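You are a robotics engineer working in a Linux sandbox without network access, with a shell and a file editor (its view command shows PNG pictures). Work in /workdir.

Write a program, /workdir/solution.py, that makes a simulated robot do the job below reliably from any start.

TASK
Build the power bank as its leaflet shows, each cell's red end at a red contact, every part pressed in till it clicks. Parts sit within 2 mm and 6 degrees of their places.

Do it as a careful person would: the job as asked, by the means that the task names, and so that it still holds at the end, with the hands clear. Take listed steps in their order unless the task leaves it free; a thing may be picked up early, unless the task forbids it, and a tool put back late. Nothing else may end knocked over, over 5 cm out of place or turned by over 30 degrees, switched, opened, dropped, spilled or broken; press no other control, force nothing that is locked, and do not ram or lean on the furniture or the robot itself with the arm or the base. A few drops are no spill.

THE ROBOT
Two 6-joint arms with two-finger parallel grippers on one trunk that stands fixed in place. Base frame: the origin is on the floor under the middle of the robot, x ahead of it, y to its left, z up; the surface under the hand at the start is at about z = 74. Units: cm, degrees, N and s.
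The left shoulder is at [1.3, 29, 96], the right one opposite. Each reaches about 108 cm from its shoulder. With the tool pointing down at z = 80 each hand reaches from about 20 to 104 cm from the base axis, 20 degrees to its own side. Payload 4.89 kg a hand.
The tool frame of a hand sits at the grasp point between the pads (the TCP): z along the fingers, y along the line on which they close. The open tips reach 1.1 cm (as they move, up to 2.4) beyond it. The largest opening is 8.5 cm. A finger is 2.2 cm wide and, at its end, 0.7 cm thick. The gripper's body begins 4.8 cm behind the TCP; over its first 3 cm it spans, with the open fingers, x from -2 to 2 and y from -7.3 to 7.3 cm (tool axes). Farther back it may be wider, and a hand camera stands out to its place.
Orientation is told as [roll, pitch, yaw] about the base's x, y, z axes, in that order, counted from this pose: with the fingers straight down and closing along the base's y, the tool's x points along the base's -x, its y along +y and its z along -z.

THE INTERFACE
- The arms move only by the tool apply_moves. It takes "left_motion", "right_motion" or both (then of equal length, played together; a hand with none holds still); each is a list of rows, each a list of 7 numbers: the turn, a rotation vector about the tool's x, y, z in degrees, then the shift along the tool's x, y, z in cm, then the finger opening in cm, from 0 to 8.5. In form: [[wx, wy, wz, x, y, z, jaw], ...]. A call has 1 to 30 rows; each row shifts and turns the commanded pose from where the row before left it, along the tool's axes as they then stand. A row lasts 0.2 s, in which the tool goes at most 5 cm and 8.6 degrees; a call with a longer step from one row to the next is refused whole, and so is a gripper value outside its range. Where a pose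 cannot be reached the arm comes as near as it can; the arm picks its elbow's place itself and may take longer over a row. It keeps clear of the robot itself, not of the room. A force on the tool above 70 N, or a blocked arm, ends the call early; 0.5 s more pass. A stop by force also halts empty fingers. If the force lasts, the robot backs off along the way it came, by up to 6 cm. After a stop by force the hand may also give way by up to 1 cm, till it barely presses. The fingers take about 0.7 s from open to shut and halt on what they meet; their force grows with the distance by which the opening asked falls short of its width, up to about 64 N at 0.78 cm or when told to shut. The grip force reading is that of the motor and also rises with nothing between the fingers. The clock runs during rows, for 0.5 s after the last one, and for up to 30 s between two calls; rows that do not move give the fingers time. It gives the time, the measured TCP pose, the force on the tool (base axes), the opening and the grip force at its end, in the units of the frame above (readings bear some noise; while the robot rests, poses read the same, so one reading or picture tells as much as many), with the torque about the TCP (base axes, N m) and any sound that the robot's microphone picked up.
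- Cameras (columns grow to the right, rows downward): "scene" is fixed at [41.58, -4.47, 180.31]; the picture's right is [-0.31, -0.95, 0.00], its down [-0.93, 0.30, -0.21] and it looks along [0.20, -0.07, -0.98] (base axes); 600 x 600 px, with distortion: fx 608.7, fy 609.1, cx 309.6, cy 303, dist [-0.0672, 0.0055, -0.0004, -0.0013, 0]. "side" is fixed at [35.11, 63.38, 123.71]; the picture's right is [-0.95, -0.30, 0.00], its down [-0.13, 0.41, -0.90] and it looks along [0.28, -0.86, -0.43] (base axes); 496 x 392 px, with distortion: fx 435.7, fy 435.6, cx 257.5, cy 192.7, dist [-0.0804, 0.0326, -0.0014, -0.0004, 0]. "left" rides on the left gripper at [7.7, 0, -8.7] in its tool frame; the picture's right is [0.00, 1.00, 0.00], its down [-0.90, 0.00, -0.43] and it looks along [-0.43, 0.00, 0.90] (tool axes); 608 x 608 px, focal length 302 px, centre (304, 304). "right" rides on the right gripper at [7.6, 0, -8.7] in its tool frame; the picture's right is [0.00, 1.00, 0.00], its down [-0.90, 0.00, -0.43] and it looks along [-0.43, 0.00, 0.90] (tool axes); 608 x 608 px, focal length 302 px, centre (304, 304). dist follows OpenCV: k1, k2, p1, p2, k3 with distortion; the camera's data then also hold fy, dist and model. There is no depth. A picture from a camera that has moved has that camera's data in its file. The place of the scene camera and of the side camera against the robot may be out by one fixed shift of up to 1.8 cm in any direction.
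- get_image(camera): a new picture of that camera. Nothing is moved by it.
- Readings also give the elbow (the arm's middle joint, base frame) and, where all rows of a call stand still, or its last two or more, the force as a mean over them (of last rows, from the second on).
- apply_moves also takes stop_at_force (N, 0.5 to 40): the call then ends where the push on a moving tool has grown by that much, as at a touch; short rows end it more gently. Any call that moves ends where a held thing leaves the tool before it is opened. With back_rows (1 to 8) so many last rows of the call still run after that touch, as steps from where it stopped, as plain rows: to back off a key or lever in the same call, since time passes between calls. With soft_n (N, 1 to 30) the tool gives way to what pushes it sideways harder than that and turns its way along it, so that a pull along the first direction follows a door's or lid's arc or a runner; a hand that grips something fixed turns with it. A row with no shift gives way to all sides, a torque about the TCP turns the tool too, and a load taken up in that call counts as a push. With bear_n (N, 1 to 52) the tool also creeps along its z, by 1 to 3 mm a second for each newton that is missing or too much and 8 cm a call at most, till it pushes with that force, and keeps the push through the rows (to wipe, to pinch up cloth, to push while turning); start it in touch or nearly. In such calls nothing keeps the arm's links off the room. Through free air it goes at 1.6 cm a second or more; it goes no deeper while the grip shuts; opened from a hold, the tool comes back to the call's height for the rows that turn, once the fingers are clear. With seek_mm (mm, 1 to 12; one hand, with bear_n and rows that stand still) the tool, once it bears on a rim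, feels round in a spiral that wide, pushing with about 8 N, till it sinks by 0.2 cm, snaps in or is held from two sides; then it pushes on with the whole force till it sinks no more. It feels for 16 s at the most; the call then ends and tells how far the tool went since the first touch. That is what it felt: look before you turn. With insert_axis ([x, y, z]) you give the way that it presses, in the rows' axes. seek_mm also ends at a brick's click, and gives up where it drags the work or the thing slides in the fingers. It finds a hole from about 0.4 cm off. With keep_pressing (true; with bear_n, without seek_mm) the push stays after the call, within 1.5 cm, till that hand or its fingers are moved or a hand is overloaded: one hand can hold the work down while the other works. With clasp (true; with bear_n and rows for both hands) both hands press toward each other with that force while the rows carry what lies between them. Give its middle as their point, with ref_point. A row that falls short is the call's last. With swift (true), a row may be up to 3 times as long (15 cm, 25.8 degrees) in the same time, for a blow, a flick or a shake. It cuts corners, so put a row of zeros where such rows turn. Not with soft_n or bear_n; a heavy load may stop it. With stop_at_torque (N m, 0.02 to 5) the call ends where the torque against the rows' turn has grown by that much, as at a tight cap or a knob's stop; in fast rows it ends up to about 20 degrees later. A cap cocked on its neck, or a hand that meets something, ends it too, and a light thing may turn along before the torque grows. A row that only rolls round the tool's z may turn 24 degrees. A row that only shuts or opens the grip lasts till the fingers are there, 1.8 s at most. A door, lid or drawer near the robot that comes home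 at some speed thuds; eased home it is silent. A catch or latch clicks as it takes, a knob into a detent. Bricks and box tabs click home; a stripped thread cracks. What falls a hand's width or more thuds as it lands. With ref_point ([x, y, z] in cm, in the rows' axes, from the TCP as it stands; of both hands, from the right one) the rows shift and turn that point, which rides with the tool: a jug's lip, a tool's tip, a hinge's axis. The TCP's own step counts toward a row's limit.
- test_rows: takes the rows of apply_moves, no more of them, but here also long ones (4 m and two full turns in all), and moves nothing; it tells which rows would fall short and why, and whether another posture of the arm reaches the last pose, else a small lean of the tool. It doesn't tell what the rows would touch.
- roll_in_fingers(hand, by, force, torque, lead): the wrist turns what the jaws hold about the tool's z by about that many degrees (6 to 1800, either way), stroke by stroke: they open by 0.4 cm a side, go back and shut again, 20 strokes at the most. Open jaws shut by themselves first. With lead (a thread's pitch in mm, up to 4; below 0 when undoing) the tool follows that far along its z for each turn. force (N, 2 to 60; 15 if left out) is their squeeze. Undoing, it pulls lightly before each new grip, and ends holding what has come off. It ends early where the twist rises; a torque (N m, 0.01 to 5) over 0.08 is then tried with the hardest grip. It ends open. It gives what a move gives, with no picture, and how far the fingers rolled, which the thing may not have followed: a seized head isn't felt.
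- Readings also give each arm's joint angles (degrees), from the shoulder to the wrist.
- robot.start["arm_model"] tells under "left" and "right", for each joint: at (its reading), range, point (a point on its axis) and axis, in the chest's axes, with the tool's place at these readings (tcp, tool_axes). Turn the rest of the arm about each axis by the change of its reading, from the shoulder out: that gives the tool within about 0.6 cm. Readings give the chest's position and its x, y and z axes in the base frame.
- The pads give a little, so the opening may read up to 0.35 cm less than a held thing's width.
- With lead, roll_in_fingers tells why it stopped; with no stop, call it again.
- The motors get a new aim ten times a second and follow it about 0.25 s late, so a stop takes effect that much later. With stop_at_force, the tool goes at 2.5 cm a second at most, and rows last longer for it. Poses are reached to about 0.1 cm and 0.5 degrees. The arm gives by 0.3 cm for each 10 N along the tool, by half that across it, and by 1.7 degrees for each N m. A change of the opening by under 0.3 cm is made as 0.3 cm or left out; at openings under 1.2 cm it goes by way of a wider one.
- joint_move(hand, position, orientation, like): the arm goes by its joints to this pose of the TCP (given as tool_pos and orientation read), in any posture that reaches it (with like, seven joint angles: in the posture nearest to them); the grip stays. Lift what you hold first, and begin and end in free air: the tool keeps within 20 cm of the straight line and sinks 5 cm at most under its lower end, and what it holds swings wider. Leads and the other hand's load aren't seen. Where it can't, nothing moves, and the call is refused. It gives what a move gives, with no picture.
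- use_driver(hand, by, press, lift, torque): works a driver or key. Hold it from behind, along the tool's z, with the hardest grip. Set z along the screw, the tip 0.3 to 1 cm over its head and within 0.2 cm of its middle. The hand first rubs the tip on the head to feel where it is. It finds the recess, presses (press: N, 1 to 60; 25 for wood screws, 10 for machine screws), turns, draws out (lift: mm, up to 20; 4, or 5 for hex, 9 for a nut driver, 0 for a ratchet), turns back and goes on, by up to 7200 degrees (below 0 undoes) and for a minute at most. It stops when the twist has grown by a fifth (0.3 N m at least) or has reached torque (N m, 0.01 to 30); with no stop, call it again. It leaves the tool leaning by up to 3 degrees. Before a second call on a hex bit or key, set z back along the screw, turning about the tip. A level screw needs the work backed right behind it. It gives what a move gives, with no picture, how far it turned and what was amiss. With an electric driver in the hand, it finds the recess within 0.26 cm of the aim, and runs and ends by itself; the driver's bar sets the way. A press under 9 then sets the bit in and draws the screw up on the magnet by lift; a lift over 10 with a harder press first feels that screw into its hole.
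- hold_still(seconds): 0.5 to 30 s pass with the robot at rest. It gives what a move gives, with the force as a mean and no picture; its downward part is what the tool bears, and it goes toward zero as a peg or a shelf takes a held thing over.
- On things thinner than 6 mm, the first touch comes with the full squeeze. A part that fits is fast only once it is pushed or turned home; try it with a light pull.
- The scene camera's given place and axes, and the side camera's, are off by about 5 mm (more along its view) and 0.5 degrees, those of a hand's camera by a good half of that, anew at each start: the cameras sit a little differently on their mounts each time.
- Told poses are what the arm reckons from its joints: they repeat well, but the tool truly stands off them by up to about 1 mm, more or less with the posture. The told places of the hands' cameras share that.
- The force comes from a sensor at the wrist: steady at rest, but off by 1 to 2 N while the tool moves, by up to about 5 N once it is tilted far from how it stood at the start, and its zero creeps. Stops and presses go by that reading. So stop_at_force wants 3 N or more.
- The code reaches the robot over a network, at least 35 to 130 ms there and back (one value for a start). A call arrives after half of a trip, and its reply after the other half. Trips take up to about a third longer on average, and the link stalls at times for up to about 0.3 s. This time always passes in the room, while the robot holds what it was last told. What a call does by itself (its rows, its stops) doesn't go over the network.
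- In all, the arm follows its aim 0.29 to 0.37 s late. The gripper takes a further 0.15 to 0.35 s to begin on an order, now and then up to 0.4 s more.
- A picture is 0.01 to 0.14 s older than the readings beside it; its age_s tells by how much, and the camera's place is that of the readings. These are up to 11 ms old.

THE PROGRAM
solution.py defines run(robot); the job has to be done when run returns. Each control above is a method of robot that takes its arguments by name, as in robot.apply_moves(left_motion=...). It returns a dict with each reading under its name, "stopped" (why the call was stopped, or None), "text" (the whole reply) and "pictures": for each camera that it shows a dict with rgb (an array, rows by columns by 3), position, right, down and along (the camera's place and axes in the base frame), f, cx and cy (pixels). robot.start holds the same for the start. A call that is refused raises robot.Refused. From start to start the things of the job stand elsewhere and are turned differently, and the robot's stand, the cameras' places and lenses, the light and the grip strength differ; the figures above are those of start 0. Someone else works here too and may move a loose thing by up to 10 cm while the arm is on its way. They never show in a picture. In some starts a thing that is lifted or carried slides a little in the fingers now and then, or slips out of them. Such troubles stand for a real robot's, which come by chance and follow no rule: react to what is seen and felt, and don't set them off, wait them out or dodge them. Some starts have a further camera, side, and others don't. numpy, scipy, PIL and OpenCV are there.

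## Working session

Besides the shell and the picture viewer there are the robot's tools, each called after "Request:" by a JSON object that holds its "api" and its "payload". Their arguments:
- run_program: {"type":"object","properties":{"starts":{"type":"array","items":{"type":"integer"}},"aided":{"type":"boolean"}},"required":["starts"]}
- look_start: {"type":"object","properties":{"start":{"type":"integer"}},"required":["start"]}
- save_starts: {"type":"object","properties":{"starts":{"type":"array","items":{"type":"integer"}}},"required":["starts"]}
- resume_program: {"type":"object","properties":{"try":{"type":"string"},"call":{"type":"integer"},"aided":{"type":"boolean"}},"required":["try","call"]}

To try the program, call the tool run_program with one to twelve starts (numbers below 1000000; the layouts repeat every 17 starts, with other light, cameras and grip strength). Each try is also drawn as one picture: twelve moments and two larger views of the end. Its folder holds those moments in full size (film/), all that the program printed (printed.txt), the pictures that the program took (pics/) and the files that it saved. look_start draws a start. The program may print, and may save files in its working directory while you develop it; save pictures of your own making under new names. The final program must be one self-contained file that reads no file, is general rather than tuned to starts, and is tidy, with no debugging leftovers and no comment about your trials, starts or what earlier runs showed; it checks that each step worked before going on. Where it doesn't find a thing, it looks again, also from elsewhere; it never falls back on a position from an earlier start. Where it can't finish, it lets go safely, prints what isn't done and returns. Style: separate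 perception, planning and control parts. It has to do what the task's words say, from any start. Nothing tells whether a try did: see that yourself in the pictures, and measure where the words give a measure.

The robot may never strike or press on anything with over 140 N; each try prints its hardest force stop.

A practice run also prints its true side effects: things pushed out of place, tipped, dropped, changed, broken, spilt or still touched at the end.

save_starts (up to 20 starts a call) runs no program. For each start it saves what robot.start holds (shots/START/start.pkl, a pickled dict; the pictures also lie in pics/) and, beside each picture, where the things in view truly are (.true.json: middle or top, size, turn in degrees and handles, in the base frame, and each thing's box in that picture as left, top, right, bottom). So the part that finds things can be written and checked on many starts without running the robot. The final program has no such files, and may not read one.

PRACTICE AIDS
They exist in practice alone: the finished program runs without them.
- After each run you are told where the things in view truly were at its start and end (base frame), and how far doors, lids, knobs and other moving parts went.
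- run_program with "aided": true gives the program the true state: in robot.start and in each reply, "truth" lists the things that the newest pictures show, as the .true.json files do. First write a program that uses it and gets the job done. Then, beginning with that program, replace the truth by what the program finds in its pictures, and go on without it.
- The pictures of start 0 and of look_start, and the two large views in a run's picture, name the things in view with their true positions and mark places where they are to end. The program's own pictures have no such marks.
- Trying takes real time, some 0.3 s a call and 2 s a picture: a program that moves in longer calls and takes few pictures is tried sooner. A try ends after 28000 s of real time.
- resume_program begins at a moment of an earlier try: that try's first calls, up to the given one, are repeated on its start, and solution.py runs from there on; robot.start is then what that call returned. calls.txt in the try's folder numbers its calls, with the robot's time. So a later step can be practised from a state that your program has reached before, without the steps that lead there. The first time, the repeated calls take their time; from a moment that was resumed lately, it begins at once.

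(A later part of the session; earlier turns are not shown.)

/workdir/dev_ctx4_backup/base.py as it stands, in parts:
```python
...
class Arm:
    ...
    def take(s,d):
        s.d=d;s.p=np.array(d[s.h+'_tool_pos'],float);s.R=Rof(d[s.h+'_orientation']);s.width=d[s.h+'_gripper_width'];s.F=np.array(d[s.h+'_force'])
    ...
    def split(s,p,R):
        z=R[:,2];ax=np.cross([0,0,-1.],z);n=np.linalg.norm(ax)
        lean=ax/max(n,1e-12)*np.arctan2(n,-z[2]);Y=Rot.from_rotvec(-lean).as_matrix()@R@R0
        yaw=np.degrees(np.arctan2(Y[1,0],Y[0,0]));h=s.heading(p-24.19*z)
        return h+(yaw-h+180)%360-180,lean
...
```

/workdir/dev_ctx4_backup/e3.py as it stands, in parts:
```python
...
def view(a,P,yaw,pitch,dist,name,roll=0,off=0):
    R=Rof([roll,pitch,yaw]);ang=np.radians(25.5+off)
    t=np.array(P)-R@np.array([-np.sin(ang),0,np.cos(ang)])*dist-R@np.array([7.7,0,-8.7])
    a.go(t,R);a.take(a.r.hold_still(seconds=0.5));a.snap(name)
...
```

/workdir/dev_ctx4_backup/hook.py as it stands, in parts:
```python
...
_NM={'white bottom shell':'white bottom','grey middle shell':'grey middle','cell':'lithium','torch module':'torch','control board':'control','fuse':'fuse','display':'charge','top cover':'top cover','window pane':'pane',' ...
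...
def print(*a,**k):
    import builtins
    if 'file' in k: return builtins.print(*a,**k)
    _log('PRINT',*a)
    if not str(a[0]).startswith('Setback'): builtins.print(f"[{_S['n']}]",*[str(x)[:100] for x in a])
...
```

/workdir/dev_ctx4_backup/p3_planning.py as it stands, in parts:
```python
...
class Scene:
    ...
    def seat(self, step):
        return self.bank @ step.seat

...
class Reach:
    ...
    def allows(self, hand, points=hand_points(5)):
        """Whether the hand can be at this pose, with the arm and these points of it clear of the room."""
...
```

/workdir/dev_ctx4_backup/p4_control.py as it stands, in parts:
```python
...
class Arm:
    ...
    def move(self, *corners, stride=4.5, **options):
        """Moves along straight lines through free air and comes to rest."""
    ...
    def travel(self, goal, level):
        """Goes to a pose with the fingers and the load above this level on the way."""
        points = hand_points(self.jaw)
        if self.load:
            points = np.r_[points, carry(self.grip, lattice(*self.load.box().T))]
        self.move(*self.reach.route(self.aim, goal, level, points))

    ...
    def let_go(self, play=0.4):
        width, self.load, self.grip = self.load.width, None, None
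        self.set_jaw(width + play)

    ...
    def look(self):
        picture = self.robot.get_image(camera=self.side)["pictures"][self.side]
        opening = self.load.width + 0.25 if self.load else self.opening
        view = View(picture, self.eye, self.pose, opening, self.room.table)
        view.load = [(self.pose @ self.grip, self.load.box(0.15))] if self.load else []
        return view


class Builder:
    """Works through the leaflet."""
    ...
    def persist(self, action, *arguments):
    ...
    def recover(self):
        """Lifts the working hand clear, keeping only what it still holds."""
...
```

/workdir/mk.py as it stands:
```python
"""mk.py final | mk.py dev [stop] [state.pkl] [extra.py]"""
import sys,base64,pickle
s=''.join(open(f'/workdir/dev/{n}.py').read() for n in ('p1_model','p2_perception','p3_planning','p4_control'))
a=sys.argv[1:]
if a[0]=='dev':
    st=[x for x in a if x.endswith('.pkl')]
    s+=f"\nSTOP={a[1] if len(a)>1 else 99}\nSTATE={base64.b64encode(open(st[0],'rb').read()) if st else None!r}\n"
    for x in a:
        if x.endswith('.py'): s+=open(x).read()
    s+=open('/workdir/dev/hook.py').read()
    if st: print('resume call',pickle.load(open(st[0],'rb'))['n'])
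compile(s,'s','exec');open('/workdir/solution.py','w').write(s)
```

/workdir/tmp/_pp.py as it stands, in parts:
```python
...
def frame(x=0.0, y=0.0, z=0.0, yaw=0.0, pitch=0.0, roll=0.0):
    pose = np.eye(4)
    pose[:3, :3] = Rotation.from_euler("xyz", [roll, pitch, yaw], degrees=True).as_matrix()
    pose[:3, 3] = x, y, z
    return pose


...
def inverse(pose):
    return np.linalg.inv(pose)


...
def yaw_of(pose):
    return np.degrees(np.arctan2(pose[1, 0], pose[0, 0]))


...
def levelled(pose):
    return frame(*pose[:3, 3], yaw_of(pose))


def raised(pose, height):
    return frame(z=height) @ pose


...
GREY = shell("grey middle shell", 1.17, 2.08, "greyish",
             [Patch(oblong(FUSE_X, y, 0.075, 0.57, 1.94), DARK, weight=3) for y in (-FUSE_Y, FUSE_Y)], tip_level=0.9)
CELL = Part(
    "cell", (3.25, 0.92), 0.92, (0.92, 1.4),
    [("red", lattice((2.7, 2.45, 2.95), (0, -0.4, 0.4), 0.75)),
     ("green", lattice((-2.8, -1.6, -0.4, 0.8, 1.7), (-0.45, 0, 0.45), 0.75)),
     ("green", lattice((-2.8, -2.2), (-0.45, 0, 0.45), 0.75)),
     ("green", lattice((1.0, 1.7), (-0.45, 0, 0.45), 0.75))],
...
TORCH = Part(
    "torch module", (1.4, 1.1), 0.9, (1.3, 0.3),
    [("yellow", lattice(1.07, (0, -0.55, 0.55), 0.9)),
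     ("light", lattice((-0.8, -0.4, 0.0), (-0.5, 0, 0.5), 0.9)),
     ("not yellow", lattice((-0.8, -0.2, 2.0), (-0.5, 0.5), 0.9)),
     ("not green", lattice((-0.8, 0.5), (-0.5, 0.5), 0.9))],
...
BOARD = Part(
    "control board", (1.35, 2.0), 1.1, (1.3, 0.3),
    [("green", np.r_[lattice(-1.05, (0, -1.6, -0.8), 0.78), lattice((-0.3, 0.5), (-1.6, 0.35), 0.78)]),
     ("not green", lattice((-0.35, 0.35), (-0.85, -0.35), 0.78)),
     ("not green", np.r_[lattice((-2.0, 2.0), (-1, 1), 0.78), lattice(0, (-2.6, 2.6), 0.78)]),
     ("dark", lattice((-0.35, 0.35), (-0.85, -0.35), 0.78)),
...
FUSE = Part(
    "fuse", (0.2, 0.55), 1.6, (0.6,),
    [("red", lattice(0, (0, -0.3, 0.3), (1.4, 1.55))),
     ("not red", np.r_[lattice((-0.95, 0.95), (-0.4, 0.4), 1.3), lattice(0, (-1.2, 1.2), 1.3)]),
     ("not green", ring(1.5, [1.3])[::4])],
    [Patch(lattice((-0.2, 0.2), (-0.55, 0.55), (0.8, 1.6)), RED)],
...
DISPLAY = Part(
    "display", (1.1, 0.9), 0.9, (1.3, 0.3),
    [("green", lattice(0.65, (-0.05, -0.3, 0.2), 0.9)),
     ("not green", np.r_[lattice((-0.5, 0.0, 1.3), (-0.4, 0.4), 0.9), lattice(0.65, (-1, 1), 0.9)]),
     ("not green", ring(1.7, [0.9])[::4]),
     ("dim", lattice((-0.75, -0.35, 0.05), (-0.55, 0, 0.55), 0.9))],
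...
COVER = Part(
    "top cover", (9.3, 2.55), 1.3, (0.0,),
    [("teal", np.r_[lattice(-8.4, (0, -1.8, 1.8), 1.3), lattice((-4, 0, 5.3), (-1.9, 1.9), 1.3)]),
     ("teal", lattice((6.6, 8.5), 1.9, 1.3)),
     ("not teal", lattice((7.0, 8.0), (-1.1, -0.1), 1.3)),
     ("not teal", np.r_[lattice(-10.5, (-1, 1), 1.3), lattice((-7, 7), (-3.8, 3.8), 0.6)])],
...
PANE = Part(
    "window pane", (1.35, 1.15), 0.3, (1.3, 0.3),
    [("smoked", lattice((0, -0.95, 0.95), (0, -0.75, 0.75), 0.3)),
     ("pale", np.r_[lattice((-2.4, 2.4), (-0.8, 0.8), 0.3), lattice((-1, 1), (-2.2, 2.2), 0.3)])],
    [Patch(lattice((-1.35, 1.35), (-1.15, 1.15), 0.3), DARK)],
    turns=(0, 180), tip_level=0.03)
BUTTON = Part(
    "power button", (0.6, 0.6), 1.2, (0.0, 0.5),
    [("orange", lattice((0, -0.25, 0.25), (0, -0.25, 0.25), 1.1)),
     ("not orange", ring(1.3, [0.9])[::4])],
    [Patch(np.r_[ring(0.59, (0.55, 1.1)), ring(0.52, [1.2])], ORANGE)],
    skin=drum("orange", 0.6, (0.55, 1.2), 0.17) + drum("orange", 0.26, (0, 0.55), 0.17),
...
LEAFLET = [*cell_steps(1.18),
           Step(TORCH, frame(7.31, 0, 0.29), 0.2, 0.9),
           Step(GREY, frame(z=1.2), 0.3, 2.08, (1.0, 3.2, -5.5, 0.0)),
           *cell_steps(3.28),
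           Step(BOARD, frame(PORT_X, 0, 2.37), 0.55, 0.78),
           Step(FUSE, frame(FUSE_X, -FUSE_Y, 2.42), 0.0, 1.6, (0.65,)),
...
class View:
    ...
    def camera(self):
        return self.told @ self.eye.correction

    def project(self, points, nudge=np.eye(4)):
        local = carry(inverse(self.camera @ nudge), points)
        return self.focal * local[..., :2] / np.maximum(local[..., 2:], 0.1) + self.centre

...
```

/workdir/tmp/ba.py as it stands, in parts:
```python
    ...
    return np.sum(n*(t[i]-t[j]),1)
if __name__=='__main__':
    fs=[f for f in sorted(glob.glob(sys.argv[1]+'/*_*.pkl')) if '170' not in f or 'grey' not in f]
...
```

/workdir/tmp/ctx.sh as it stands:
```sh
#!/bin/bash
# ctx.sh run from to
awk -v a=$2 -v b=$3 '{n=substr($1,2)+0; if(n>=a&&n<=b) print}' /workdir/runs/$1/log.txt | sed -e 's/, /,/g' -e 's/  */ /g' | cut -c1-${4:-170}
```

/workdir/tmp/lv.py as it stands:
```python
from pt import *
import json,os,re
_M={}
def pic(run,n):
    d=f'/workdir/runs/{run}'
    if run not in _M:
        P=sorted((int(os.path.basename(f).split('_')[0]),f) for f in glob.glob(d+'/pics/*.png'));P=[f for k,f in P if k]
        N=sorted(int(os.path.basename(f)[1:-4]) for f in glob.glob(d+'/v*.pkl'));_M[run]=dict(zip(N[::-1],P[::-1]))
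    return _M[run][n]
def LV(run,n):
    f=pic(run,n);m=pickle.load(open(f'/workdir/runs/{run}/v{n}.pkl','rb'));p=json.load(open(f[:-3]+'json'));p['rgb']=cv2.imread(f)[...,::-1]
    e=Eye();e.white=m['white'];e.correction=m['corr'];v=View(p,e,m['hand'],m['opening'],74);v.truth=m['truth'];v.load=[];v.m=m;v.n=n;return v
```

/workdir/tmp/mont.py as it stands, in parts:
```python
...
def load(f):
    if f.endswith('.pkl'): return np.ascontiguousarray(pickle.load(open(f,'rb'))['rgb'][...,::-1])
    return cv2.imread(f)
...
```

View /workdir/tmp/a.png

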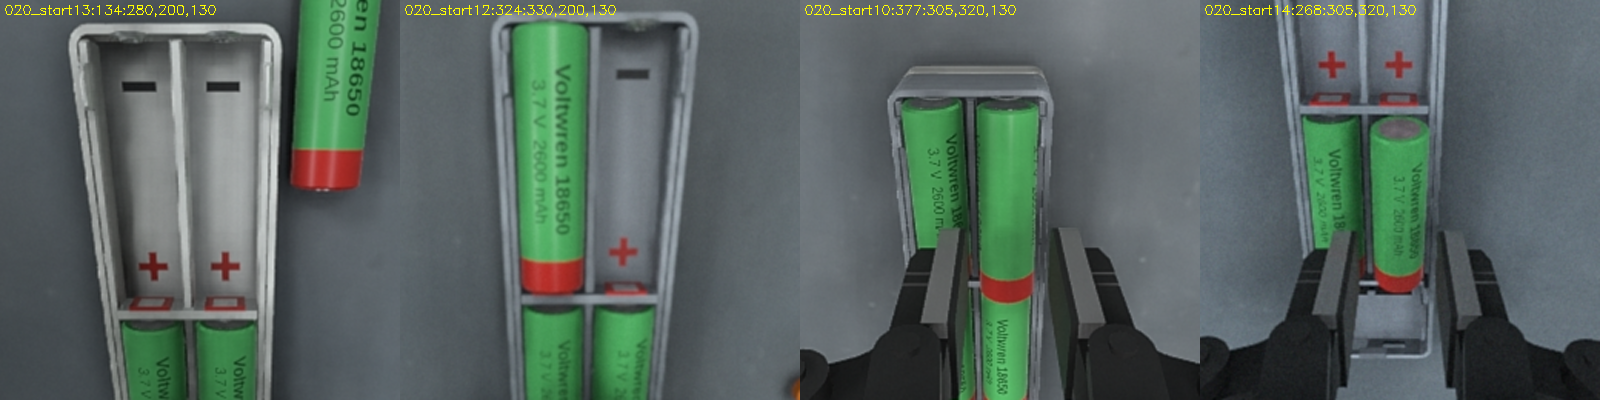

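```bash
cd /workdir
cat >> dev/p3_planning.py <<'E'


def views_around(reach, now, place, height):
    """Three poses, with the TCP this high above a place, from which the camera sees it from different sides."""
    spread = (height + 9) / 15
    options = [[frame(*place, yaw) @ frame(7.7 - spread * x, spread * y, height) for x, y in ((10, 0), (-1, 8), (-1, -8))]
               for yaw in (yaw_of(now), 0, -90, 90)]
    return max((list(filter(reach.allows, poses)) for poses in options), key=len)
E
cat > dev/x2.py <<'E'
def EXP(b):
    import json,zlib
    R,L=b.arms;sc=b.scene
    b.persist(b.lay_out_shell)
    for arm in b.arms: b.persist(b.calibrate,arm)
    for step in LEAFLET[:2]: b.persist(b.fit,step)
    rng=np.random.default_rng(int(abs(sc.bank[0,3])*1e4));out=[]
    tray=np.mean([sc.loose[p][0][:3,3] for p in (TORCH,BOARD,DISPLAY,PANE,FUSE)],0);ctray=np.mean([p[:3,3] for p in sc.loose[CELL]],0)
    for part in (GREY,COVER,CELL,CELL,PANE,FUSE,FUSE,BUTTON,TORCH,DISPLAY,BOARD):
        step=next(s for s in LEAFLET if s.part is part)
        try:
            b.take(part,sc.seat(step));a=b.arm;k=rng.random()
            if part in (GREY,COVER): P=sc.bank@frame(rng.uniform(-3,3),(-1 if part is GREY else 1)*rng.uniform(2.8,4),0,rng.uniform(-10,10));P=P if k<0.6 else frame(*(tray+[-8,0,0] if part is COVER else [33,-35,0])[:2],74,rng.uniform(-120,-60))
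            else:
                c=tray if k<0.35 and part is not CELL else ctray if k<0.45 else sc.bank[:3,3] if k<0.7 else np.array([55,-12,0])
                P=frame(*c[:2]+rng.uniform(-1,1,2)*([2,8] if 0.45<=k<0.7 else [7,7]),74,rng.uniform(-130,-20))
            lean=0 if rng.random()<0.5 or part.half[0]>5 else rng.uniform(35,60)
            G=raised(P,3.3-part.bottom+(2 if lean else 0))@inverse(a.grip)@frame(z=-2)@frame(pitch=-lean)@frame(z=2)
            if not a.reach.allows(G): G=frame(55,-12,81,-90)
            a.travel(G,b.headroom);drop=(a.pose@a.grip)[:3,3];a.let_go(1.2);a.move(raised(a.aim,5));a.jaw=8.5
            rec=dict(part=part.name,drop=drop.tolist(),lean=lean,high=[],low=[],bank=sc.bank.tolist())
            for pose in views_around(a.reach,levelled(a.pose),[*drop[:2],75],16):
                a.travel(pose,b.headroom+3);v=a.look();rec['high'].append(v.n)
            c=[t for t in v.truth if _NM[part.name] in t['name']]
            t=min(c,key=lambda t:np.linalg.norm(t['centre']-drop)) if c else dict(centre=[*drop[:2],75]);rec['truth']=t
            for pose in views_around(a.reach,a.pose,t['centre'],7 if part.half[0]<5 else 11):
                a.travel(pose,b.headroom+1);v=a.look();rec['low'].append(v.n)
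            out.append(rec);json.dump(out,open('drops.json','w'))
        except Setback as e:
            print('X',e);b.recover();sc.strayed.clear()
            if b.arm.load: b.arm.let_go(1)
Builder.build=EXP
E
python3 mk.py dev 99 dev/x2.py
```

```text
(no output)
```

Request:
{"api": "run_program", "payload": {"starts": [1,2,6,7,8,9,11,15], "aided": true}}

```text
start 1: the program ran to its end; ended at 457 s after 348 calls; force stops 0; side effects: none; picture: runs/021_start1/film.png
truly, at the start (base frame, cm): white bottom shell middle [65.4, -24.6, 74.7], turned -96.0 degrees; grey middle shell middle [47.6, -29.1, 75.2], turned -20.0 degrees; torch module middle [74.6, -8.3, 75.7], turned -98.0 degrees; green control board middle [77.4, -13.7, 75.8], turned -84.0 degrees; charge display middle [80.2, -8.3, 75.7], turned -80.0 degrees; red blade fuse middle [80.2, -18.7, 75.4], turned -90.0 degrees; red blade fuse middle [74.6, -18.7, 75.4], turned -90.0 degrees; teal top cover middle [75.4, -45.3, 74.6], turned -105.0 degrees; smoked window pane middle [80.1, -25.3, 75.4], turned -97.0 degrees; orange power button middle [55.5, -9.4, 74.6], turned 68.0 degrees; green lithium cell middle [43.9, 10.4, 74.9], turned 18.0 degrees; green lithium cell middle [67.0, 21.6, 74.9], turned -41.0 degrees; green lithium cell middle [70.9, 11.7, 75.4], turned -90.0 degrees; green lithium cell middle [75.1, 11.7, 75.4], turned -90.0 degrees; green lithium cell middle [54.3, 9.5, 74.9], turned -15.0 degrees; green lithium cell middle [66.7, 2.3, 75.4], turned -90.0 degrees
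truly, at the end (base frame, cm): white bottom shell middle [45.0, -10.4, 74.7], turned -91.0 degrees; grey middle shell middle [42.0, -7.9, 76.1], turned -91.0 degrees; torch module middle [53.8, -5.3, 74.6], turned -69.0 degrees; green control board middle [72.0, -11.0, 75.0], turned -90.0 degrees; charge display middle [55.8, -19.7, 74.9], turned 150.0 degrees; red blade fuse middle [80.2, -18.7, 75.4], turned -90.0 degrees; red blade fuse middle [81.3, -16.4, 75.0], turned 56.0 degrees; teal top cover middle [49.2, -12.2, 75.6], turned -91.0 degrees; smoked window pane middle [56.1, -6.2, 74.1], turned -92.0 degrees; orange power button middle [73.0, 7.0, 75.1], turned 165.0 degrees; green lithium cell middle [43.9, -11.8, 75.2], turned -91.0 degrees; green lithium cell middle [67.0, 21.6, 74.9], turned -41.0 degrees; green lithium cell middle [70.8, 11.7, 75.4], turned -90.0 degrees; green lithium cell middle [75.0, 11.7, 75.4], turned -90.0 degrees; green lithium cell middle [46.1, -11.8, 75.2], turned -91.0 degrees; green lithium cell middle [53.1, -11.9, 74.9], turned -82.0 degrees
[257] X the fingers did not close on the fuse
[348] Not fitted: cell, cell, torch module, grey middle shell, cell, cell, cell, cell, control board, fuse

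start 2: the program ran to its end; ended at 412 s after 304 calls; force stops 0; side effects: none; picture: runs/021_start2/film.png
truly, at the start (base frame, cm): white bottom shell middle [58.7, -12.6, 74.7], turned 138.0 degrees; grey middle shell middle [50.9, -36.8, 75.2], turned -145.0 degrees; torch module middle [79.5, -7.3, 75.7], turned -98.0 degrees; green control board middle [82.3, -12.7, 75.8], turned -84.0 degrees; charge display middle [85.1, -7.3, 75.7], turned -80.0 degrees; red blade fuse middle [85.1, -17.7, 75.4], turned -90.0 degrees; red blade fuse middle [79.5, -17.7, 75.4], turned -90.0 degrees; teal top cover middle [75.2, -41.1, 74.6], turned 76.0 degrees; smoked window pane middle [85.1, -24.3, 75.4], turned -97.0 degrees; orange power button middle [72.6, -16.1, 74.6], turned 127.0 degrees; green lithium cell middle [50.3, 7.4, 74.9], turned -45.0 degrees; green lithium cell middle [71.7, 11.7, 75.4], turned 90.0 degrees; green lithium cell middle [72.6, 21.0, 74.9], turned 14.0 degrees; green lithium cell middle [80.1, 11.7, 75.4], turned -90.0 degrees; green lithium cell middle [57.7, -1.8, 74.9], turned -1.0 degrees; green lithium cell middle [71.7, 2.3, 75.4], turned -90.0 degrees
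truly, at the end (base frame, cm): white bottom shell middle [40.0, -9.9, 74.7], turned -89.0 degrees; grey middle shell middle [36.0, -7.8, 76.2], turned -84.0 degrees; torch module middle [79.7, -7.4, 75.7], turned -96.0 degrees; green control board middle [83.5, -15.2, 74.9], turned 104.0 degrees; charge display middle [47.0, -19.9, 74.4], turned 76.0 degrees; red blade fuse middle [85.1, -17.7, 75.4], turned -90.0 degrees; red blade fuse middle [79.5, -17.7, 75.4], turned -89.0 degrees; teal top cover middle [75.9, -14.1, 75.3], turned -84.0 degrees; smoked window pane middle [55.0, -12.0, 74.1], turned -88.0 degrees; orange power button middle [72.6, -16.1, 74.6], turned 127.0 degrees; green lithium cell middle [41.1, -11.3, 75.2], turned -89.0 degrees; green lithium cell middle [60.6, -11.2, 74.9], turned -78.0 degrees; green lithium cell middle [72.6, 21.0, 74.9], turned 14.0 degrees; green lithium cell middle [80.1, 11.7, 75.4], turned -90.0 degrees; green lithium cell middle [38.9, -11.3, 75.2], turned -89.0 degrees; green lithium cell middle [54.4, -6.5, 74.9], turned -51.0 degrees
[233] X the right arm stopped: stopped in row 2 (right hand): the force on the tool changed by as much as wa
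[240] X the right arm stopped: stopped in row 2 (right hand): the force on the tool changed by as much as wa
[247] X the right arm stopped: stopped in row 3 (right hand): the force on the tool changed by as much as wa
[256] X the right arm stopped: stopped in row 3 (right hand): the held thing left the tool; the commanded po
[304] Not fitted: cell, cell, torch module, grey middle shell, cell, cell, cell, cell, control board, fuse

start 6: the program ran to its end; ended at 438 s after 339 calls; force stops 0; side effects: none; picture: runs/021_start6/film.png
truly, at the start (base frame, cm): white bottom shell middle [50.2, -25.3, 74.7], turned -26.0 degrees; grey middle shell middle [42.1, -40.1, 75.2], turned -8.0 degrees; torch module middle [69.5, -17.3, 75.7], turned -98.0 degrees; green control board middle [72.3, -22.7, 75.8], turned -84.0 degrees; charge display middle [75.1, -17.3, 75.7], turned -80.0 degrees; red blade fuse middle [75.1, -27.7, 75.4], turned -90.0 degrees; red blade fuse middle [69.5, -27.7, 75.4], turned -90.0 degrees; teal top cover middle [64.5, -54.9, 74.6], turned -100.0 degrees; smoked window pane middle [75.1, -34.3, 75.4], turned -97.0 degrees; orange power button middle [56.1, -11.0, 75.1], turned -81.0 degrees; green lithium cell middle [42.0, 4.2, 74.9], turned 51.0 degrees; green lithium cell middle [56.9, 9.8, 74.9], turned -51.0 degrees; green lithium cell middle [65.9, 1.7, 75.4], turned -90.0 degrees; green lithium cell middle [80.3, 4.9, 74.9], turned 70.0 degrees; green lithium cell middle [48.0, -10.9, 74.9], turned 129.0 degrees; green lithium cell middle [61.7, -7.7, 75.4], turned -90.0 degrees
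truly, at the end (base frame, cm): white bottom shell middle [40.0, -21.7, 74.7], turned -90.0 degrees; grey middle shell middle [33.0, -35.0, 75.2], turned -86.0 degrees; torch module middle [67.2, -13.4, 74.9], turned 107.0 degrees; green control board middle [73.7, -30.4, 75.0], turned -94.0 degrees; charge display middle [71.1, -29.0, 75.4], turned -125.0 degrees; red blade fuse middle [53.9, -10.6, 74.2], turned -81.0 degrees; red blade fuse middle [59.9, -14.4, 74.2], turned -81.0 degrees; teal top cover middle [44.4, -24.1, 75.6], turned -82.0 degrees; smoked window pane middle [69.1, 11.6, 74.1], turned 95.0 degrees; orange power button middle [59.6, 1.8, 75.1], turned 33.0 degrees; green lithium cell middle [52.1, -2.3, 74.9], turned -49.0 degrees; green lithium cell middle [56.9, 9.8, 74.9], turned -51.0 degrees; green lithium cell middle [65.9, 1.7, 75.4], turned -90.0 degrees; green lithium cell middle [80.3, 4.9, 74.9], turned 70.0 degrees; green lithium cell middle [38.8, -23.1, 75.2], turned -90.0 degrees; green lithium cell middle [41.1, -23.1, 75.2], turned -90.0 degrees
[136] X the right arm fell short of its way
[168] X the right arm stopped: stopped in row 16 (right hand): the held thing left the tool; the commanded p
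[291] X the right arm stopped: stopped in row 5 (right hand): the held thing left the tool; the commanded po
[339] Not fitted: cell, cell, torch module, grey middle shell, cell, cell, cell, cell, control board, fuse

start 7: the program ran to its end; ended at 469 s after 357 calls; force stops 0; side effects: none; picture: runs/021_start7/film.png
truly, at the start (base frame, cm): white bottom shell middle [50.4, -8.1, 74.7], turned 93.0 degrees; grey middle shell middle [62.8, -33.5, 75.2], turned 116.0 degrees; torch module middle [74.5, -7.3, 75.7], turned -98.0 degrees; green control board middle [77.3, -12.7, 75.8], turned -84.0 degrees; charge display middle [80.1, -7.3, 75.7], turned -80.0 degrees; red blade fuse middle [80.1, -17.7, 75.4], turned -90.0 degrees; red blade fuse middle [74.5, -17.7, 75.4], turned -90.0 degrees; teal top cover middle [77.9, -44.7, 74.6], turned -120.0 degrees; smoked window pane middle [80.1, -24.3, 75.4], turned -97.0 degrees; orange power button middle [42.1, -20.9, 74.6], turned 111.0 degrees; green lithium cell middle [57.0, 9.9, 75.2], turned -27.0 degrees; green lithium cell middle [67.8, 20.6, 74.9], turned -153.0 degrees; green lithium cell middle [70.9, 11.7, 75.4], turned -90.0 degrees; green lithium cell middle [79.8, 20.0, 74.9], turned -159.0 degrees; green lithium cell middle [61.0, 3.1, 75.4], turned 3.0 degrees; green lithium cell middle [66.7, 2.3, 75.4], turned -90.0 degrees
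truly, at the end (base frame, cm): white bottom shell middle [44.1, -1.5, 74.7], turned -88.0 degrees; grey middle shell middle [41.0, -0.2, 76.1], turned -89.0 degrees; torch module middle [70.7, -10.0, 74.8], turned -84.0 degrees; green control board middle [47.3, 3.0, 75.3], turned -178.0 degrees; charge display middle [52.2, -15.7, 74.5], turned -103.0 degrees; red blade fuse middle [56.7, -2.3, 74.2], turned -33.0 degrees; red blade fuse middle [53.8, -11.4, 74.5], turned -91.0 degrees; teal top cover middle [78.0, -44.8, 74.6], turned -120.0 degrees; smoked window pane middle [50.7, -7.8, 74.1], turned -61.0 degrees; orange power button middle [50.1, -10.7, 74.6], turned 164.0 degrees; green lithium cell middle [45.3, -2.9, 75.2], turned -88.0 degrees; green lithium cell middle [67.8, 20.6, 74.9], turned -153.0 degrees; green lithium cell middle [66.7, 7.2, 75.4], turned -90.0 degrees; green lithium cell middle [79.8, 20.0, 74.9], turned -159.0 degrees; green lithium cell middle [43.0, -2.9, 75.2], turned -88.0 degrees; green lithium cell middle [54.0, -18.4, 74.9], turned -117.0 degrees
[155] X the right arm stopped: stopped in row 3 (right hand): the held thing left the tool; the commanded po
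[357] Not fitted: cell, cell, torch module, grey middle shell, cell, cell, cell, cell, control board, fuse

start 8: the program ran to its end; ended at 475 s after 357 calls; force stops 0; side effects: none; picture: runs/021_start8/film.png
truly, at the start (base frame, cm): white bottom shell middle [51.3, -16.4, 74.7], turned -135.0 degrees; grey middle shell middle [46.1, -36.0, 75.2], turned -45.0 degrees; torch module middle [74.5, -7.3, 75.7], turned -98.0 degrees; green control board middle [77.3, -12.7, 75.8], turned -84.0 degrees; charge display middle [80.1, -7.3, 75.7], turned -80.0 degrees; red blade fuse middle [80.1, -17.7, 75.4], turned -90.0 degrees; red blade fuse middle [74.5, -17.7, 75.4], turned -90.0 degrees; teal top cover middle [68.7, -40.6, 74.6], turned 62.0 degrees; smoked window pane middle [80.1, -24.3, 75.4], turned -97.0 degrees; orange power button middle [63.3, -27.2, 74.6], turned -19.0 degrees; green lithium cell middle [50.1, 9.1, 74.9], turned 3.0 degrees; green lithium cell middle [66.7, 11.7, 75.4], turned 90.0 degrees; green lithium cell middle [72.4, 20.7, 74.9], turned 155.0 degrees; green lithium cell middle [84.7, 13.9, 74.9], turned -10.0 degrees; green lithium cell middle [58.3, 6.6, 75.3], turned -175.0 degrees; green lithium cell middle [66.7, 2.3, 75.4], turned -90.0 degrees
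truly, at the end (base frame, cm): white bottom shell middle [44.8, -10.5, 74.7], turned -91.0 degrees; grey middle shell middle [32.9, -34.9, 75.2], turned -81.0 degrees; torch module middle [80.6, -20.5, 74.9], turned -129.0 degrees; green control board middle [53.3, -24.0, 74.4], turned 163.0 degrees; charge display middle [44.7, -11.8, 76.7], turned -92.0 degrees; red blade fuse middle [52.3, -9.1, 74.2], turned 93.0 degrees; red blade fuse middle [76.9, -18.7, 74.7], turned 157.0 degrees; teal top cover middle [47.5, -12.6, 75.5], turned -93.0 degrees; smoked window pane middle [43.9, -7.0, 75.5], turned -101.0 degrees; orange power button middle [68.3, -15.3, 74.6], turned -142.0 degrees; green lithium cell middle [43.7, -11.9, 75.2], turned -91.0 degrees; green lithium cell middle [66.7, 11.7, 75.4], turned 90.0 degrees; green lithium cell middle [72.4, 20.7, 74.9], turned 155.0 degrees; green lithium cell middle [84.7, 13.9, 74.9], turned -10.0 degrees; green lithium cell middle [57.6, -13.5, 74.9], turned -114.0 degrees; green lithium cell middle [45.9, -11.9, 75.2], turned -91.0 degrees
[130] X the right arm fell short of its way
[357] Not fitted: cell, cell, torch module, grey middle shell, cell, cell, cell, cell, control board, fuse

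start 9: the program ran to its end; ended at 485 s after 364 calls; force stops 0; side effects: none; picture: runs/021_start9/film.png
truly, at the start (base frame, cm): white bottom shell middle [51.2, -12.0, 74.7], turned -82.0 degrees; grey middle shell middle [51.4, -41.8, 75.2], turned -119.0 degrees; torch module middle [71.8, -15.1, 75.7], turned -91.0 degrees; green control board middle [75.2, -20.1, 75.8], turned -77.0 degrees; charge display middle [77.4, -14.4, 75.7], turned -73.0 degrees; red blade fuse middle [78.6, -24.8, 75.4], turned -83.0 degrees; red blade fuse middle [73.0, -25.4, 75.4], turned -83.0 degrees; teal top cover middle [71.0, -49.4, 74.6], turned -174.0 degrees; smoked window pane middle [79.4, -31.3, 75.4], turned -90.0 degrees; orange power button middle [65.9, -6.2, 74.6], turned 176.0 degrees; green lithium cell middle [46.2, 6.9, 74.9], turned 34.0 degrees; green lithium cell middle [66.2, 19.8, 75.1], turned -94.0 degrees; green lithium cell middle [70.9, 11.7, 75.4], turned -90.0 degrees; green lithium cell middle [75.1, 11.7, 75.4], turned -90.0 degrees; green lithium cell middle [54.1, 6.3, 74.9], turned -78.0 degrees; green lithium cell middle [66.7, 2.3, 75.4], turned -90.0 degrees
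truly, at the end (base frame, cm): white bottom shell middle [45.0, -10.1, 74.7], turned -90.0 degrees; grey middle shell middle [41.0, -13.2, 76.2], turned -83.0 degrees; torch module middle [76.2, -24.3, 75.6], turned -29.0 degrees; green control board middle [49.8, -3.9, 76.1], turned -98.0 degrees; charge display middle [52.6, -2.8, 74.4], turned -89.0 degrees; red blade fuse middle [61.8, -10.1, 74.2], turned -20.0 degrees; red blade fuse middle [70.4, -25.9, 74.7], turned -117.0 degrees; teal top cover middle [48.8, -8.9, 75.7], turned -79.0 degrees; smoked window pane middle [77.3, -32.2, 74.6], turned -77.0 degrees; orange power button middle [76.4, -25.6, 75.0], turned 56.0 degrees; green lithium cell middle [43.9, -11.5, 75.2], turned -90.0 degrees; green lithium cell middle [66.2, 19.8, 75.1], turned -94.0 degrees; green lithium cell middle [70.9, 11.7, 75.4], turned -90.0 degrees; green lithium cell middle [75.1, 11.7, 75.4], turned -90.0 degrees; green lithium cell middle [46.1, -11.5, 75.2], turned -90.0 degrees; green lithium cell middle [67.5, 7.3, 75.6], turned -120.0 degrees
[364] Not fitted: cell, cell, torch module, grey middle shell, cell, cell, cell, cell, control board, fuse

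start 11: the program ran to its end; ended at 502 s after 377 calls; force stops 0; side effects: none; picture: runs/021_start11/film.png
truly, at the start (base frame, cm): white bottom shell middle [43.8, -21.6, 74.7], turned -29.0 degrees; grey middle shell middle [54.9, -43.3, 75.2], turned 104.0 degrees; torch module middle [69.5, -7.3, 75.7], turned -98.0 degrees; green control board middle [72.3, -12.7, 75.8], turned -84.0 degrees; charge display middle [75.1, -7.3, 75.7], turned -80.0 degrees; red blade fuse middle [75.1, -17.7, 75.4], turned -90.0 degrees; red blade fuse middle [69.5, -17.7, 75.4], turned -90.0 degrees; teal top cover middle [70.2, -46.4, 74.6], turned 62.0 degrees; smoked window pane middle [75.1, -24.3, 75.4], turned -97.0 degrees; orange power button middle [57.5, -10.7, 74.6], turned -142.0 degrees; green lithium cell middle [56.0, 8.4, 75.4], turned 171.0 degrees; green lithium cell middle [62.7, 20.8, 74.9], turned -23.0 degrees; green lithium cell middle [65.9, 11.7, 75.4], turned -90.0 degrees; green lithium cell middle [68.2, 19.1, 75.2], turned -114.0 degrees; green lithium cell middle [40.7, -0.8, 74.9], turned 96.0 degrees; green lithium cell middle [61.7, 2.3, 75.4], turned -90.0 degrees
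truly, at the end (base frame, cm): white bottom shell middle [49.0, -6.3, 74.7], turned -90.0 degrees; grey middle shell middle [44.3, -8.3, 76.1], turned -84.0 degrees; torch module middle [48.4, -9.1, 76.9], turned -61.0 degrees; green control board middle [73.3, 6.9, 74.9], turned 0.0 degrees; charge display middle [67.7, 4.3, 75.2], turned -64.0 degrees; red blade fuse middle [52.3, -17.9, 74.2], turned -167.0 degrees; red blade fuse middle [54.0, -18.1, 74.5], turned -146.0 degrees; teal top cover middle [52.8, -6.5, 75.9], turned -100.0 degrees; smoked window pane middle [48.3, -1.9, 75.0], turned -90.0 degrees; orange power button middle [53.9, -4.6, 74.6], turned 163.0 degrees; green lithium cell middle [57.4, -16.0, 74.9], turned -87.0 degrees; green lithium cell middle [62.7, 20.8, 74.9], turned -23.0 degrees; green lithium cell middle [65.9, 11.7, 75.4], turned -91.0 degrees; green lithium cell middle [68.3, 19.0, 75.2], turned -114.0 degrees; green lithium cell middle [47.9, -7.7, 75.2], turned -89.0 degrees; green lithium cell middle [50.1, -7.6, 75.2], turned -90.0 degrees
[308] X no power button is to be had
[377] Not fitted: cell, cell, torch module, grey middle shell, cell, cell, cell, cell, control board, fuse

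start 15: the program ran to its end; ended at 443 s after 334 calls; force stops 0; side effects: none; picture: runs/021_start15/film.png
truly, at the start (base frame, cm): white bottom shell middle [59.1, -22.4, 74.7], turned -21.0 degrees; grey middle shell middle [49.8, -46.7, 75.2], turned -84.0 degrees; torch module middle [74.5, -17.3, 75.7], turned -98.0 degrees; green control board middle [77.3, -22.7, 75.8], turned -84.0 degrees; charge display middle [80.1, -17.3, 75.7], turned -80.0 degrees; red blade fuse middle [80.1, -27.7, 75.4], turned -90.0 degrees; red blade fuse middle [74.5, -27.7, 75.4], turned -90.0 degrees; teal top cover middle [63.7, -54.6, 74.6], turned -78.0 degrees; smoked window pane middle [80.1, -34.3, 75.4], turned -97.0 degrees; orange power button middle [82.8, -10.8, 74.6], turned -76.0 degrees; green lithium cell middle [59.3, 2.0, 75.4], turned 0.0 degrees; green lithium cell middle [66.7, 1.7, 75.4], turned 90.0 degrees; green lithium cell middle [70.9, 1.7, 75.4], turned -90.0 degrees; green lithium cell middle [83.2, 3.8, 74.9], turned 148.0 degrees; green lithium cell middle [62.5, -7.7, 75.4], turned 90.0 degrees; green lithium cell middle [66.7, -7.7, 75.4], turned -90.0 degrees
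truly, at the end (base frame, cm): 
[210] X the right arm stopped: stopped in row 3 (right hand): the held thing left the tool; the commanded po
[330] X the right arm stopped: stopped in row 9 (right hand): the held thing left the tool; the commanded po
[334] Not fitted: cell, cell, torch module, grey middle shell, cell, cell, cell, cell, control board, fuse
```

```bash
cd /workdir; for x in "6 168" "6 291" "7 155" "15 210" "15 330" "2 256" "6 136" "1 257"; do set -- $x; echo "-- $1"; tmp/ctx.sh 021_start$1 $(($2-2)) $2 135 | grep -v PRINT; done; python3 - <<'E'
import json,glob
for f in sorted(glob.glob('/workdir/runs/021*/drops.json')):
    print(f[18:25],' | '.join(f"{r['part'].split()[-1][:4]} L{r['lean']:.0f} t{r['truth'].get('tilt')} z{r['truth']['centre'][2]-74:.1f}" for r in json.load(open(f))))
E
```

```text
-- 6
[166] r 3 [41.97,4.13,77.03] [0.1,0.0,51.2] tip 0.68 F [0.0,0.5,0.0] w 1.85 20.8 
[167] r 3 [41.98,4.12,78.51] [0.1,0.0,51.2] tip 2.16 F [-0.1,0.3,-1.1] w 1.85 20.5 
[168] r 20 [52.09,-8.45,80.8] [0.0,0.1,-58.8] tip 4.46 F [-0.3,0.8,-0.2] w 1.45 0.1 stopped in row 16 (right hand): the held thing left
-- 6
[289] r 3 [69.54,-17.29,78.07] [0.1,0.0,-98.4] tip 1.73 F [0.7,0.2,-0.3] w 2.21 16.2 
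[290] r 3 [69.53,-17.29,79.56] [0.1,0.0,-98.4] tip 3.22 F [-0.1,0.6,-0.8] w 2.21 16.4 
[291] r 19 [66.47,-11.24,80.52] [0.2,-13.2,-82.2] tip 4.17 F [-0.3,0.1,-0.4] w 1.85 0.0 stopped in row 5 (right hand): the held thing l
-- 7
[153] r 3 [80.05,-41.26,76.42] [0.2,-0.1,-120.0] tip 0.84 F [0.0,-0.4,0.2] w 6.93 0.0 
[154] r 3 [80.04,-41.26,76.43] [0.2,0.0,-120.0] tip 0.41 F [0.1,0.0,0.6] w 5.12 21.8 
[155] r 3 [80.05,-41.26,77.92] [0.3,0.0,-120.0] tip 1.82 F [0.0,0.4,-0.1] w 4.64 0.1 stopped in row 3 (right hand): the held thing left
-- 15
[208] fit window pane [206,208] (80.09,-34.35,75.22) y-96.9 p0.4 r0.4 [0.78 0.72] err [-0.01 -0.05 -0.03] 0.1 tilt 0 
[209] r 3 [80.13,-34.36,77.71] [-0.2,0.1,-97.0] tip 1.46 F [0.0,0.1,0.4] w 3.55 0.0 
[210] r 3 [80.14,-34.35,77.86] [0.3,-0.1,-97.0] tip 1.51 F [0.1,-0.1,1.1] w 1.79 0.6 stopped in row 3 (right hand): the held thing left
-- 15
[328] r 3 [77.23,-22.74,77.96] [-0.1,0.2,-83.7] tip 1.77 F [-0.2,0.7,0.4] w 4.0 18.8 
[329] r 3 [77.22,-22.71,79.37] [-0.1,0.2,-83.7] tip 3.18 F [-0.4,0.0,-0.8] w 4.0 19.0 
[330] r 9 [52.83,-9.83,79.97] [-0.1,0.1,-96.9] tip 3.73 F [0.3,0.4,-0.3] w 3.65 0.1 stopped in row 9 (right hand): the held thing left 
-- 2
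[254] r 3 [79.55,-7.2,78.26] [0.0,-0.2,-98.0] tip 2.00 F [-0.5,0.7,4.5] w 3.43 0.2 
[255] r 3 [79.5,-7.22,78.37] [-0.3,0.1,-98.2] tip 2.03 F [-2.0,1.5,6.9] w 2.19 15.8 
[256] r 3 [79.46,-7.37,79.28] [-0.3,0.1,-98.2] tip 2.93 F [-0.5,0.1,-1.4] w 1.73 0.1 stopped in row 3 (right hand): the held thing left
-- 6
[134] r 7 [46.99,-43.42,91.01] [-0.1,0.0,-85.7] tip 15.99 F [-0.4,0.7,-0.1] w 8.53 0.1 
[136] r 7 [26.06,-44.95,90.96] [0.2,-0.1,-85.7] tip 15.94 F [0.1,0.4,-0.1] w 8.53 0.0 right hand out of reach,approached as far as the 
-- 1
[255] fit fuse [253,255] (64.53,-4.50,74.90) y-18.2 p-0.3 r-0.2 [0.49 0.54] err [-15.67 14.21 0.3 ] 71.8 tilt 0 
[256] r 3 [65.14,-4.74,78.48] [-0.1,0.1,-18.3] tip 2.15 F [-0.7,-1.8,-0.2] w 2.37 0.0 
[257] r 3 [65.14,-4.74,78.48] [-0.1,0.1,-18.3] tip 2.15 F [-0.7,-1.8,0.0] w 0.0 48.3 
start1/ shel L0 t20 z2.1 | cove L0 t22 z1.6 | cell L42 t96 z0.9 | cell L0 t96 z0.9 | pane L0 t0 z0.1 | fuse L42 t90 z1.0 | butt L55 t180 z1.1 | modu L0 t7 z0.6 | disp L44 t90 z0.9 | boar L0 t0 z1.0
start11 shel L0 t22 z2.1 | cove L0 t20 z1.9 | cell L0 t12 z0.9 | cell L0 t11 z1.4 | pane L39 t34 z1.0 | fuse L50 t90 z0.5 | fuse L0 t90 z0.2 | modu L0 t23 z2.9 | disp L0 t14 z1.2 | boar L53 t18 z0.9
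start15 shel L0 t17 z2.2 | cove L0 t23 z1.6 | cell L0 t63 z2.2 | cell L0 t9 z0.9 | fuse L0 t89 z1.8 | fuse L0 tNone z1.0 | butt L0 tNone z1.0 | modu L0 tNone z1.0 | disp L48 tNone z1.0
start2/ shel L0 t24 z2.2 | cove L0 t26 z1.7 | cell L0 t26 z0.9 | cell L42 t2 z0.9 | pane L56 t0 z0.1 | disp L43 t180 z0.4 | boar L0 t174 z0.9
start6/ cove L0 t24 z1.6 | cell L0 t7 z1.2 | pane L47 t0 z0.1 | fuse L35 t90 z0.2 | fuse L58 t90 z0.2 | butt L43 t180 z1.1 | disp L0 t90 z1.4 | boar L0 t0 z1.0
start7/ shel L0 t18 z2.1 | cell L0 t20 z0.9 | cell L0 t11 z1.4 | pane L47 t0 z0.1 | fuse L58 t90 z0.5 | fuse L42 t90 z0.2 | butt L57 t90 z0.6 | modu L0 t162 z0.8 | disp L0 t0 z0.5 | boar L0 t43 z1.3
start8/ cove L0 t23 z1.6 | cell L50 t11 z0.9 | cell L0 t2 z1.2 | pane L0 t25 z1.5 | fuse L0 t90 z0.7 | fuse L0 t90 z0.2 | butt L52 t180 z0.6 | modu L0 t0 z0.9 | disp L37 t62 z2.7 | boar L58 t174 z0.4
start9/ shel L0 t25 z2.2 | cove L0 t25 z1.7 | cell L0 t32 z1.6 | cell L54 t32 z1.6 | pane L35 t0 z0.6 | fuse L0 t90 z0.7 | fuse L0 t90 z0.2 | butt L0 t56 z1.0 | modu L41 t90 z1.6 | disp L0 t90 z0.9 | boar L0 t25 z2.1
```

```bash
cd /workdir; tmp/ctx.sh 021_start15 205 210 150 | cut -c1-120; cat > tmp/ds.py <<'E'
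from lv import *
import glob,json
D=[]
for f in sorted(glob.glob('/workdir/runs/021*/drops.json')):
    for r in json.load(open(f)):
        r['run']=f.split('/')[-2];r['P']=next(s.part for s in LEAFLET if s.part.name==r['part'])
        if 'tilt' in r['truth']: D.append(r)
def crop(v,c,half,size=160):
    p=v.project(np.array([c]))[0];s=half*v.focal/np.linalg.norm(v.camera[:3,3]-c);k=size/2/s
    M=np.array([[k,0,size/2-k*p[0]],[0,k,size/2-k*p[1]]]);return cv2.warpAffine(np.uint8(v.rgb-8)[...,::-1],M,(size,size),flags=cv2.INTER_CUBIC),M
def sheet(ims,n):
    while len(ims)%n: ims.append(ims[0]*0)
    cv2.imwrite('/workdir/tmp/a.png',np.vstack([np.hstack(ims[k:k+n]) for k in range(0,len(ims),n)]))
if __name__=='__main__':
    ims=[]
    for P in (FUSE,BUTTON,TORCH,DISPLAY,BOARD,PANE):
        for i,r in enumerate(D):
            if r['P'] is P:
                im,_=crop(LV(r['run'],r['low'][0]),np.array(r['truth']['centre']),3.2);cv2.putText(im,f"{i} t{r['truth']['tilt']}",(2,12),0,0.45,(0,255,255),1);ims.append(im)
    sheet(ims,10)
E
cd tmp; python3 ds.py
```

```text
[205] r 9 [79.26,-41.38,80.36] [-0.3,0.1,-97.5] tip 4.11 F [0.2,0.7,-0.6] w 3.55 0.1 
[206] sight window pane 206 0.74 (80.09,-34.35,75.30) y83.
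[207] r 4 [80.12,-34.34,79.5] [-0.2,0.0,-97.0] tip 3.25 F [-0.4,-0.2,-0.2] w 3.55 0.2 
[208] fit window pane [206,208] (80.09,-34.35,75.22) y-96.9 p0.4 r0.4 [0.78 0.72] err [-0.01 -0.05 -0.03] 0.1 tilt 0 
[209] r 3 [80.13,-34.36,77.71] [-0.2,0.1,-97.0] tip 1.46 F [0.0,0.1,0.4] w 3.55 0.0 
[210] r 3 [80.14,-34.35,77.86] [0.3,-0.1,-97.0] tip 1.51 F [0.1,-0.1,1.1] w 1.79 0.6 stopped in row 3 (right hand): the 
[210] PRINT X the right arm stopped: stopped in row 3 (right hand): the held thing left the tool; the commanded pose is 
```

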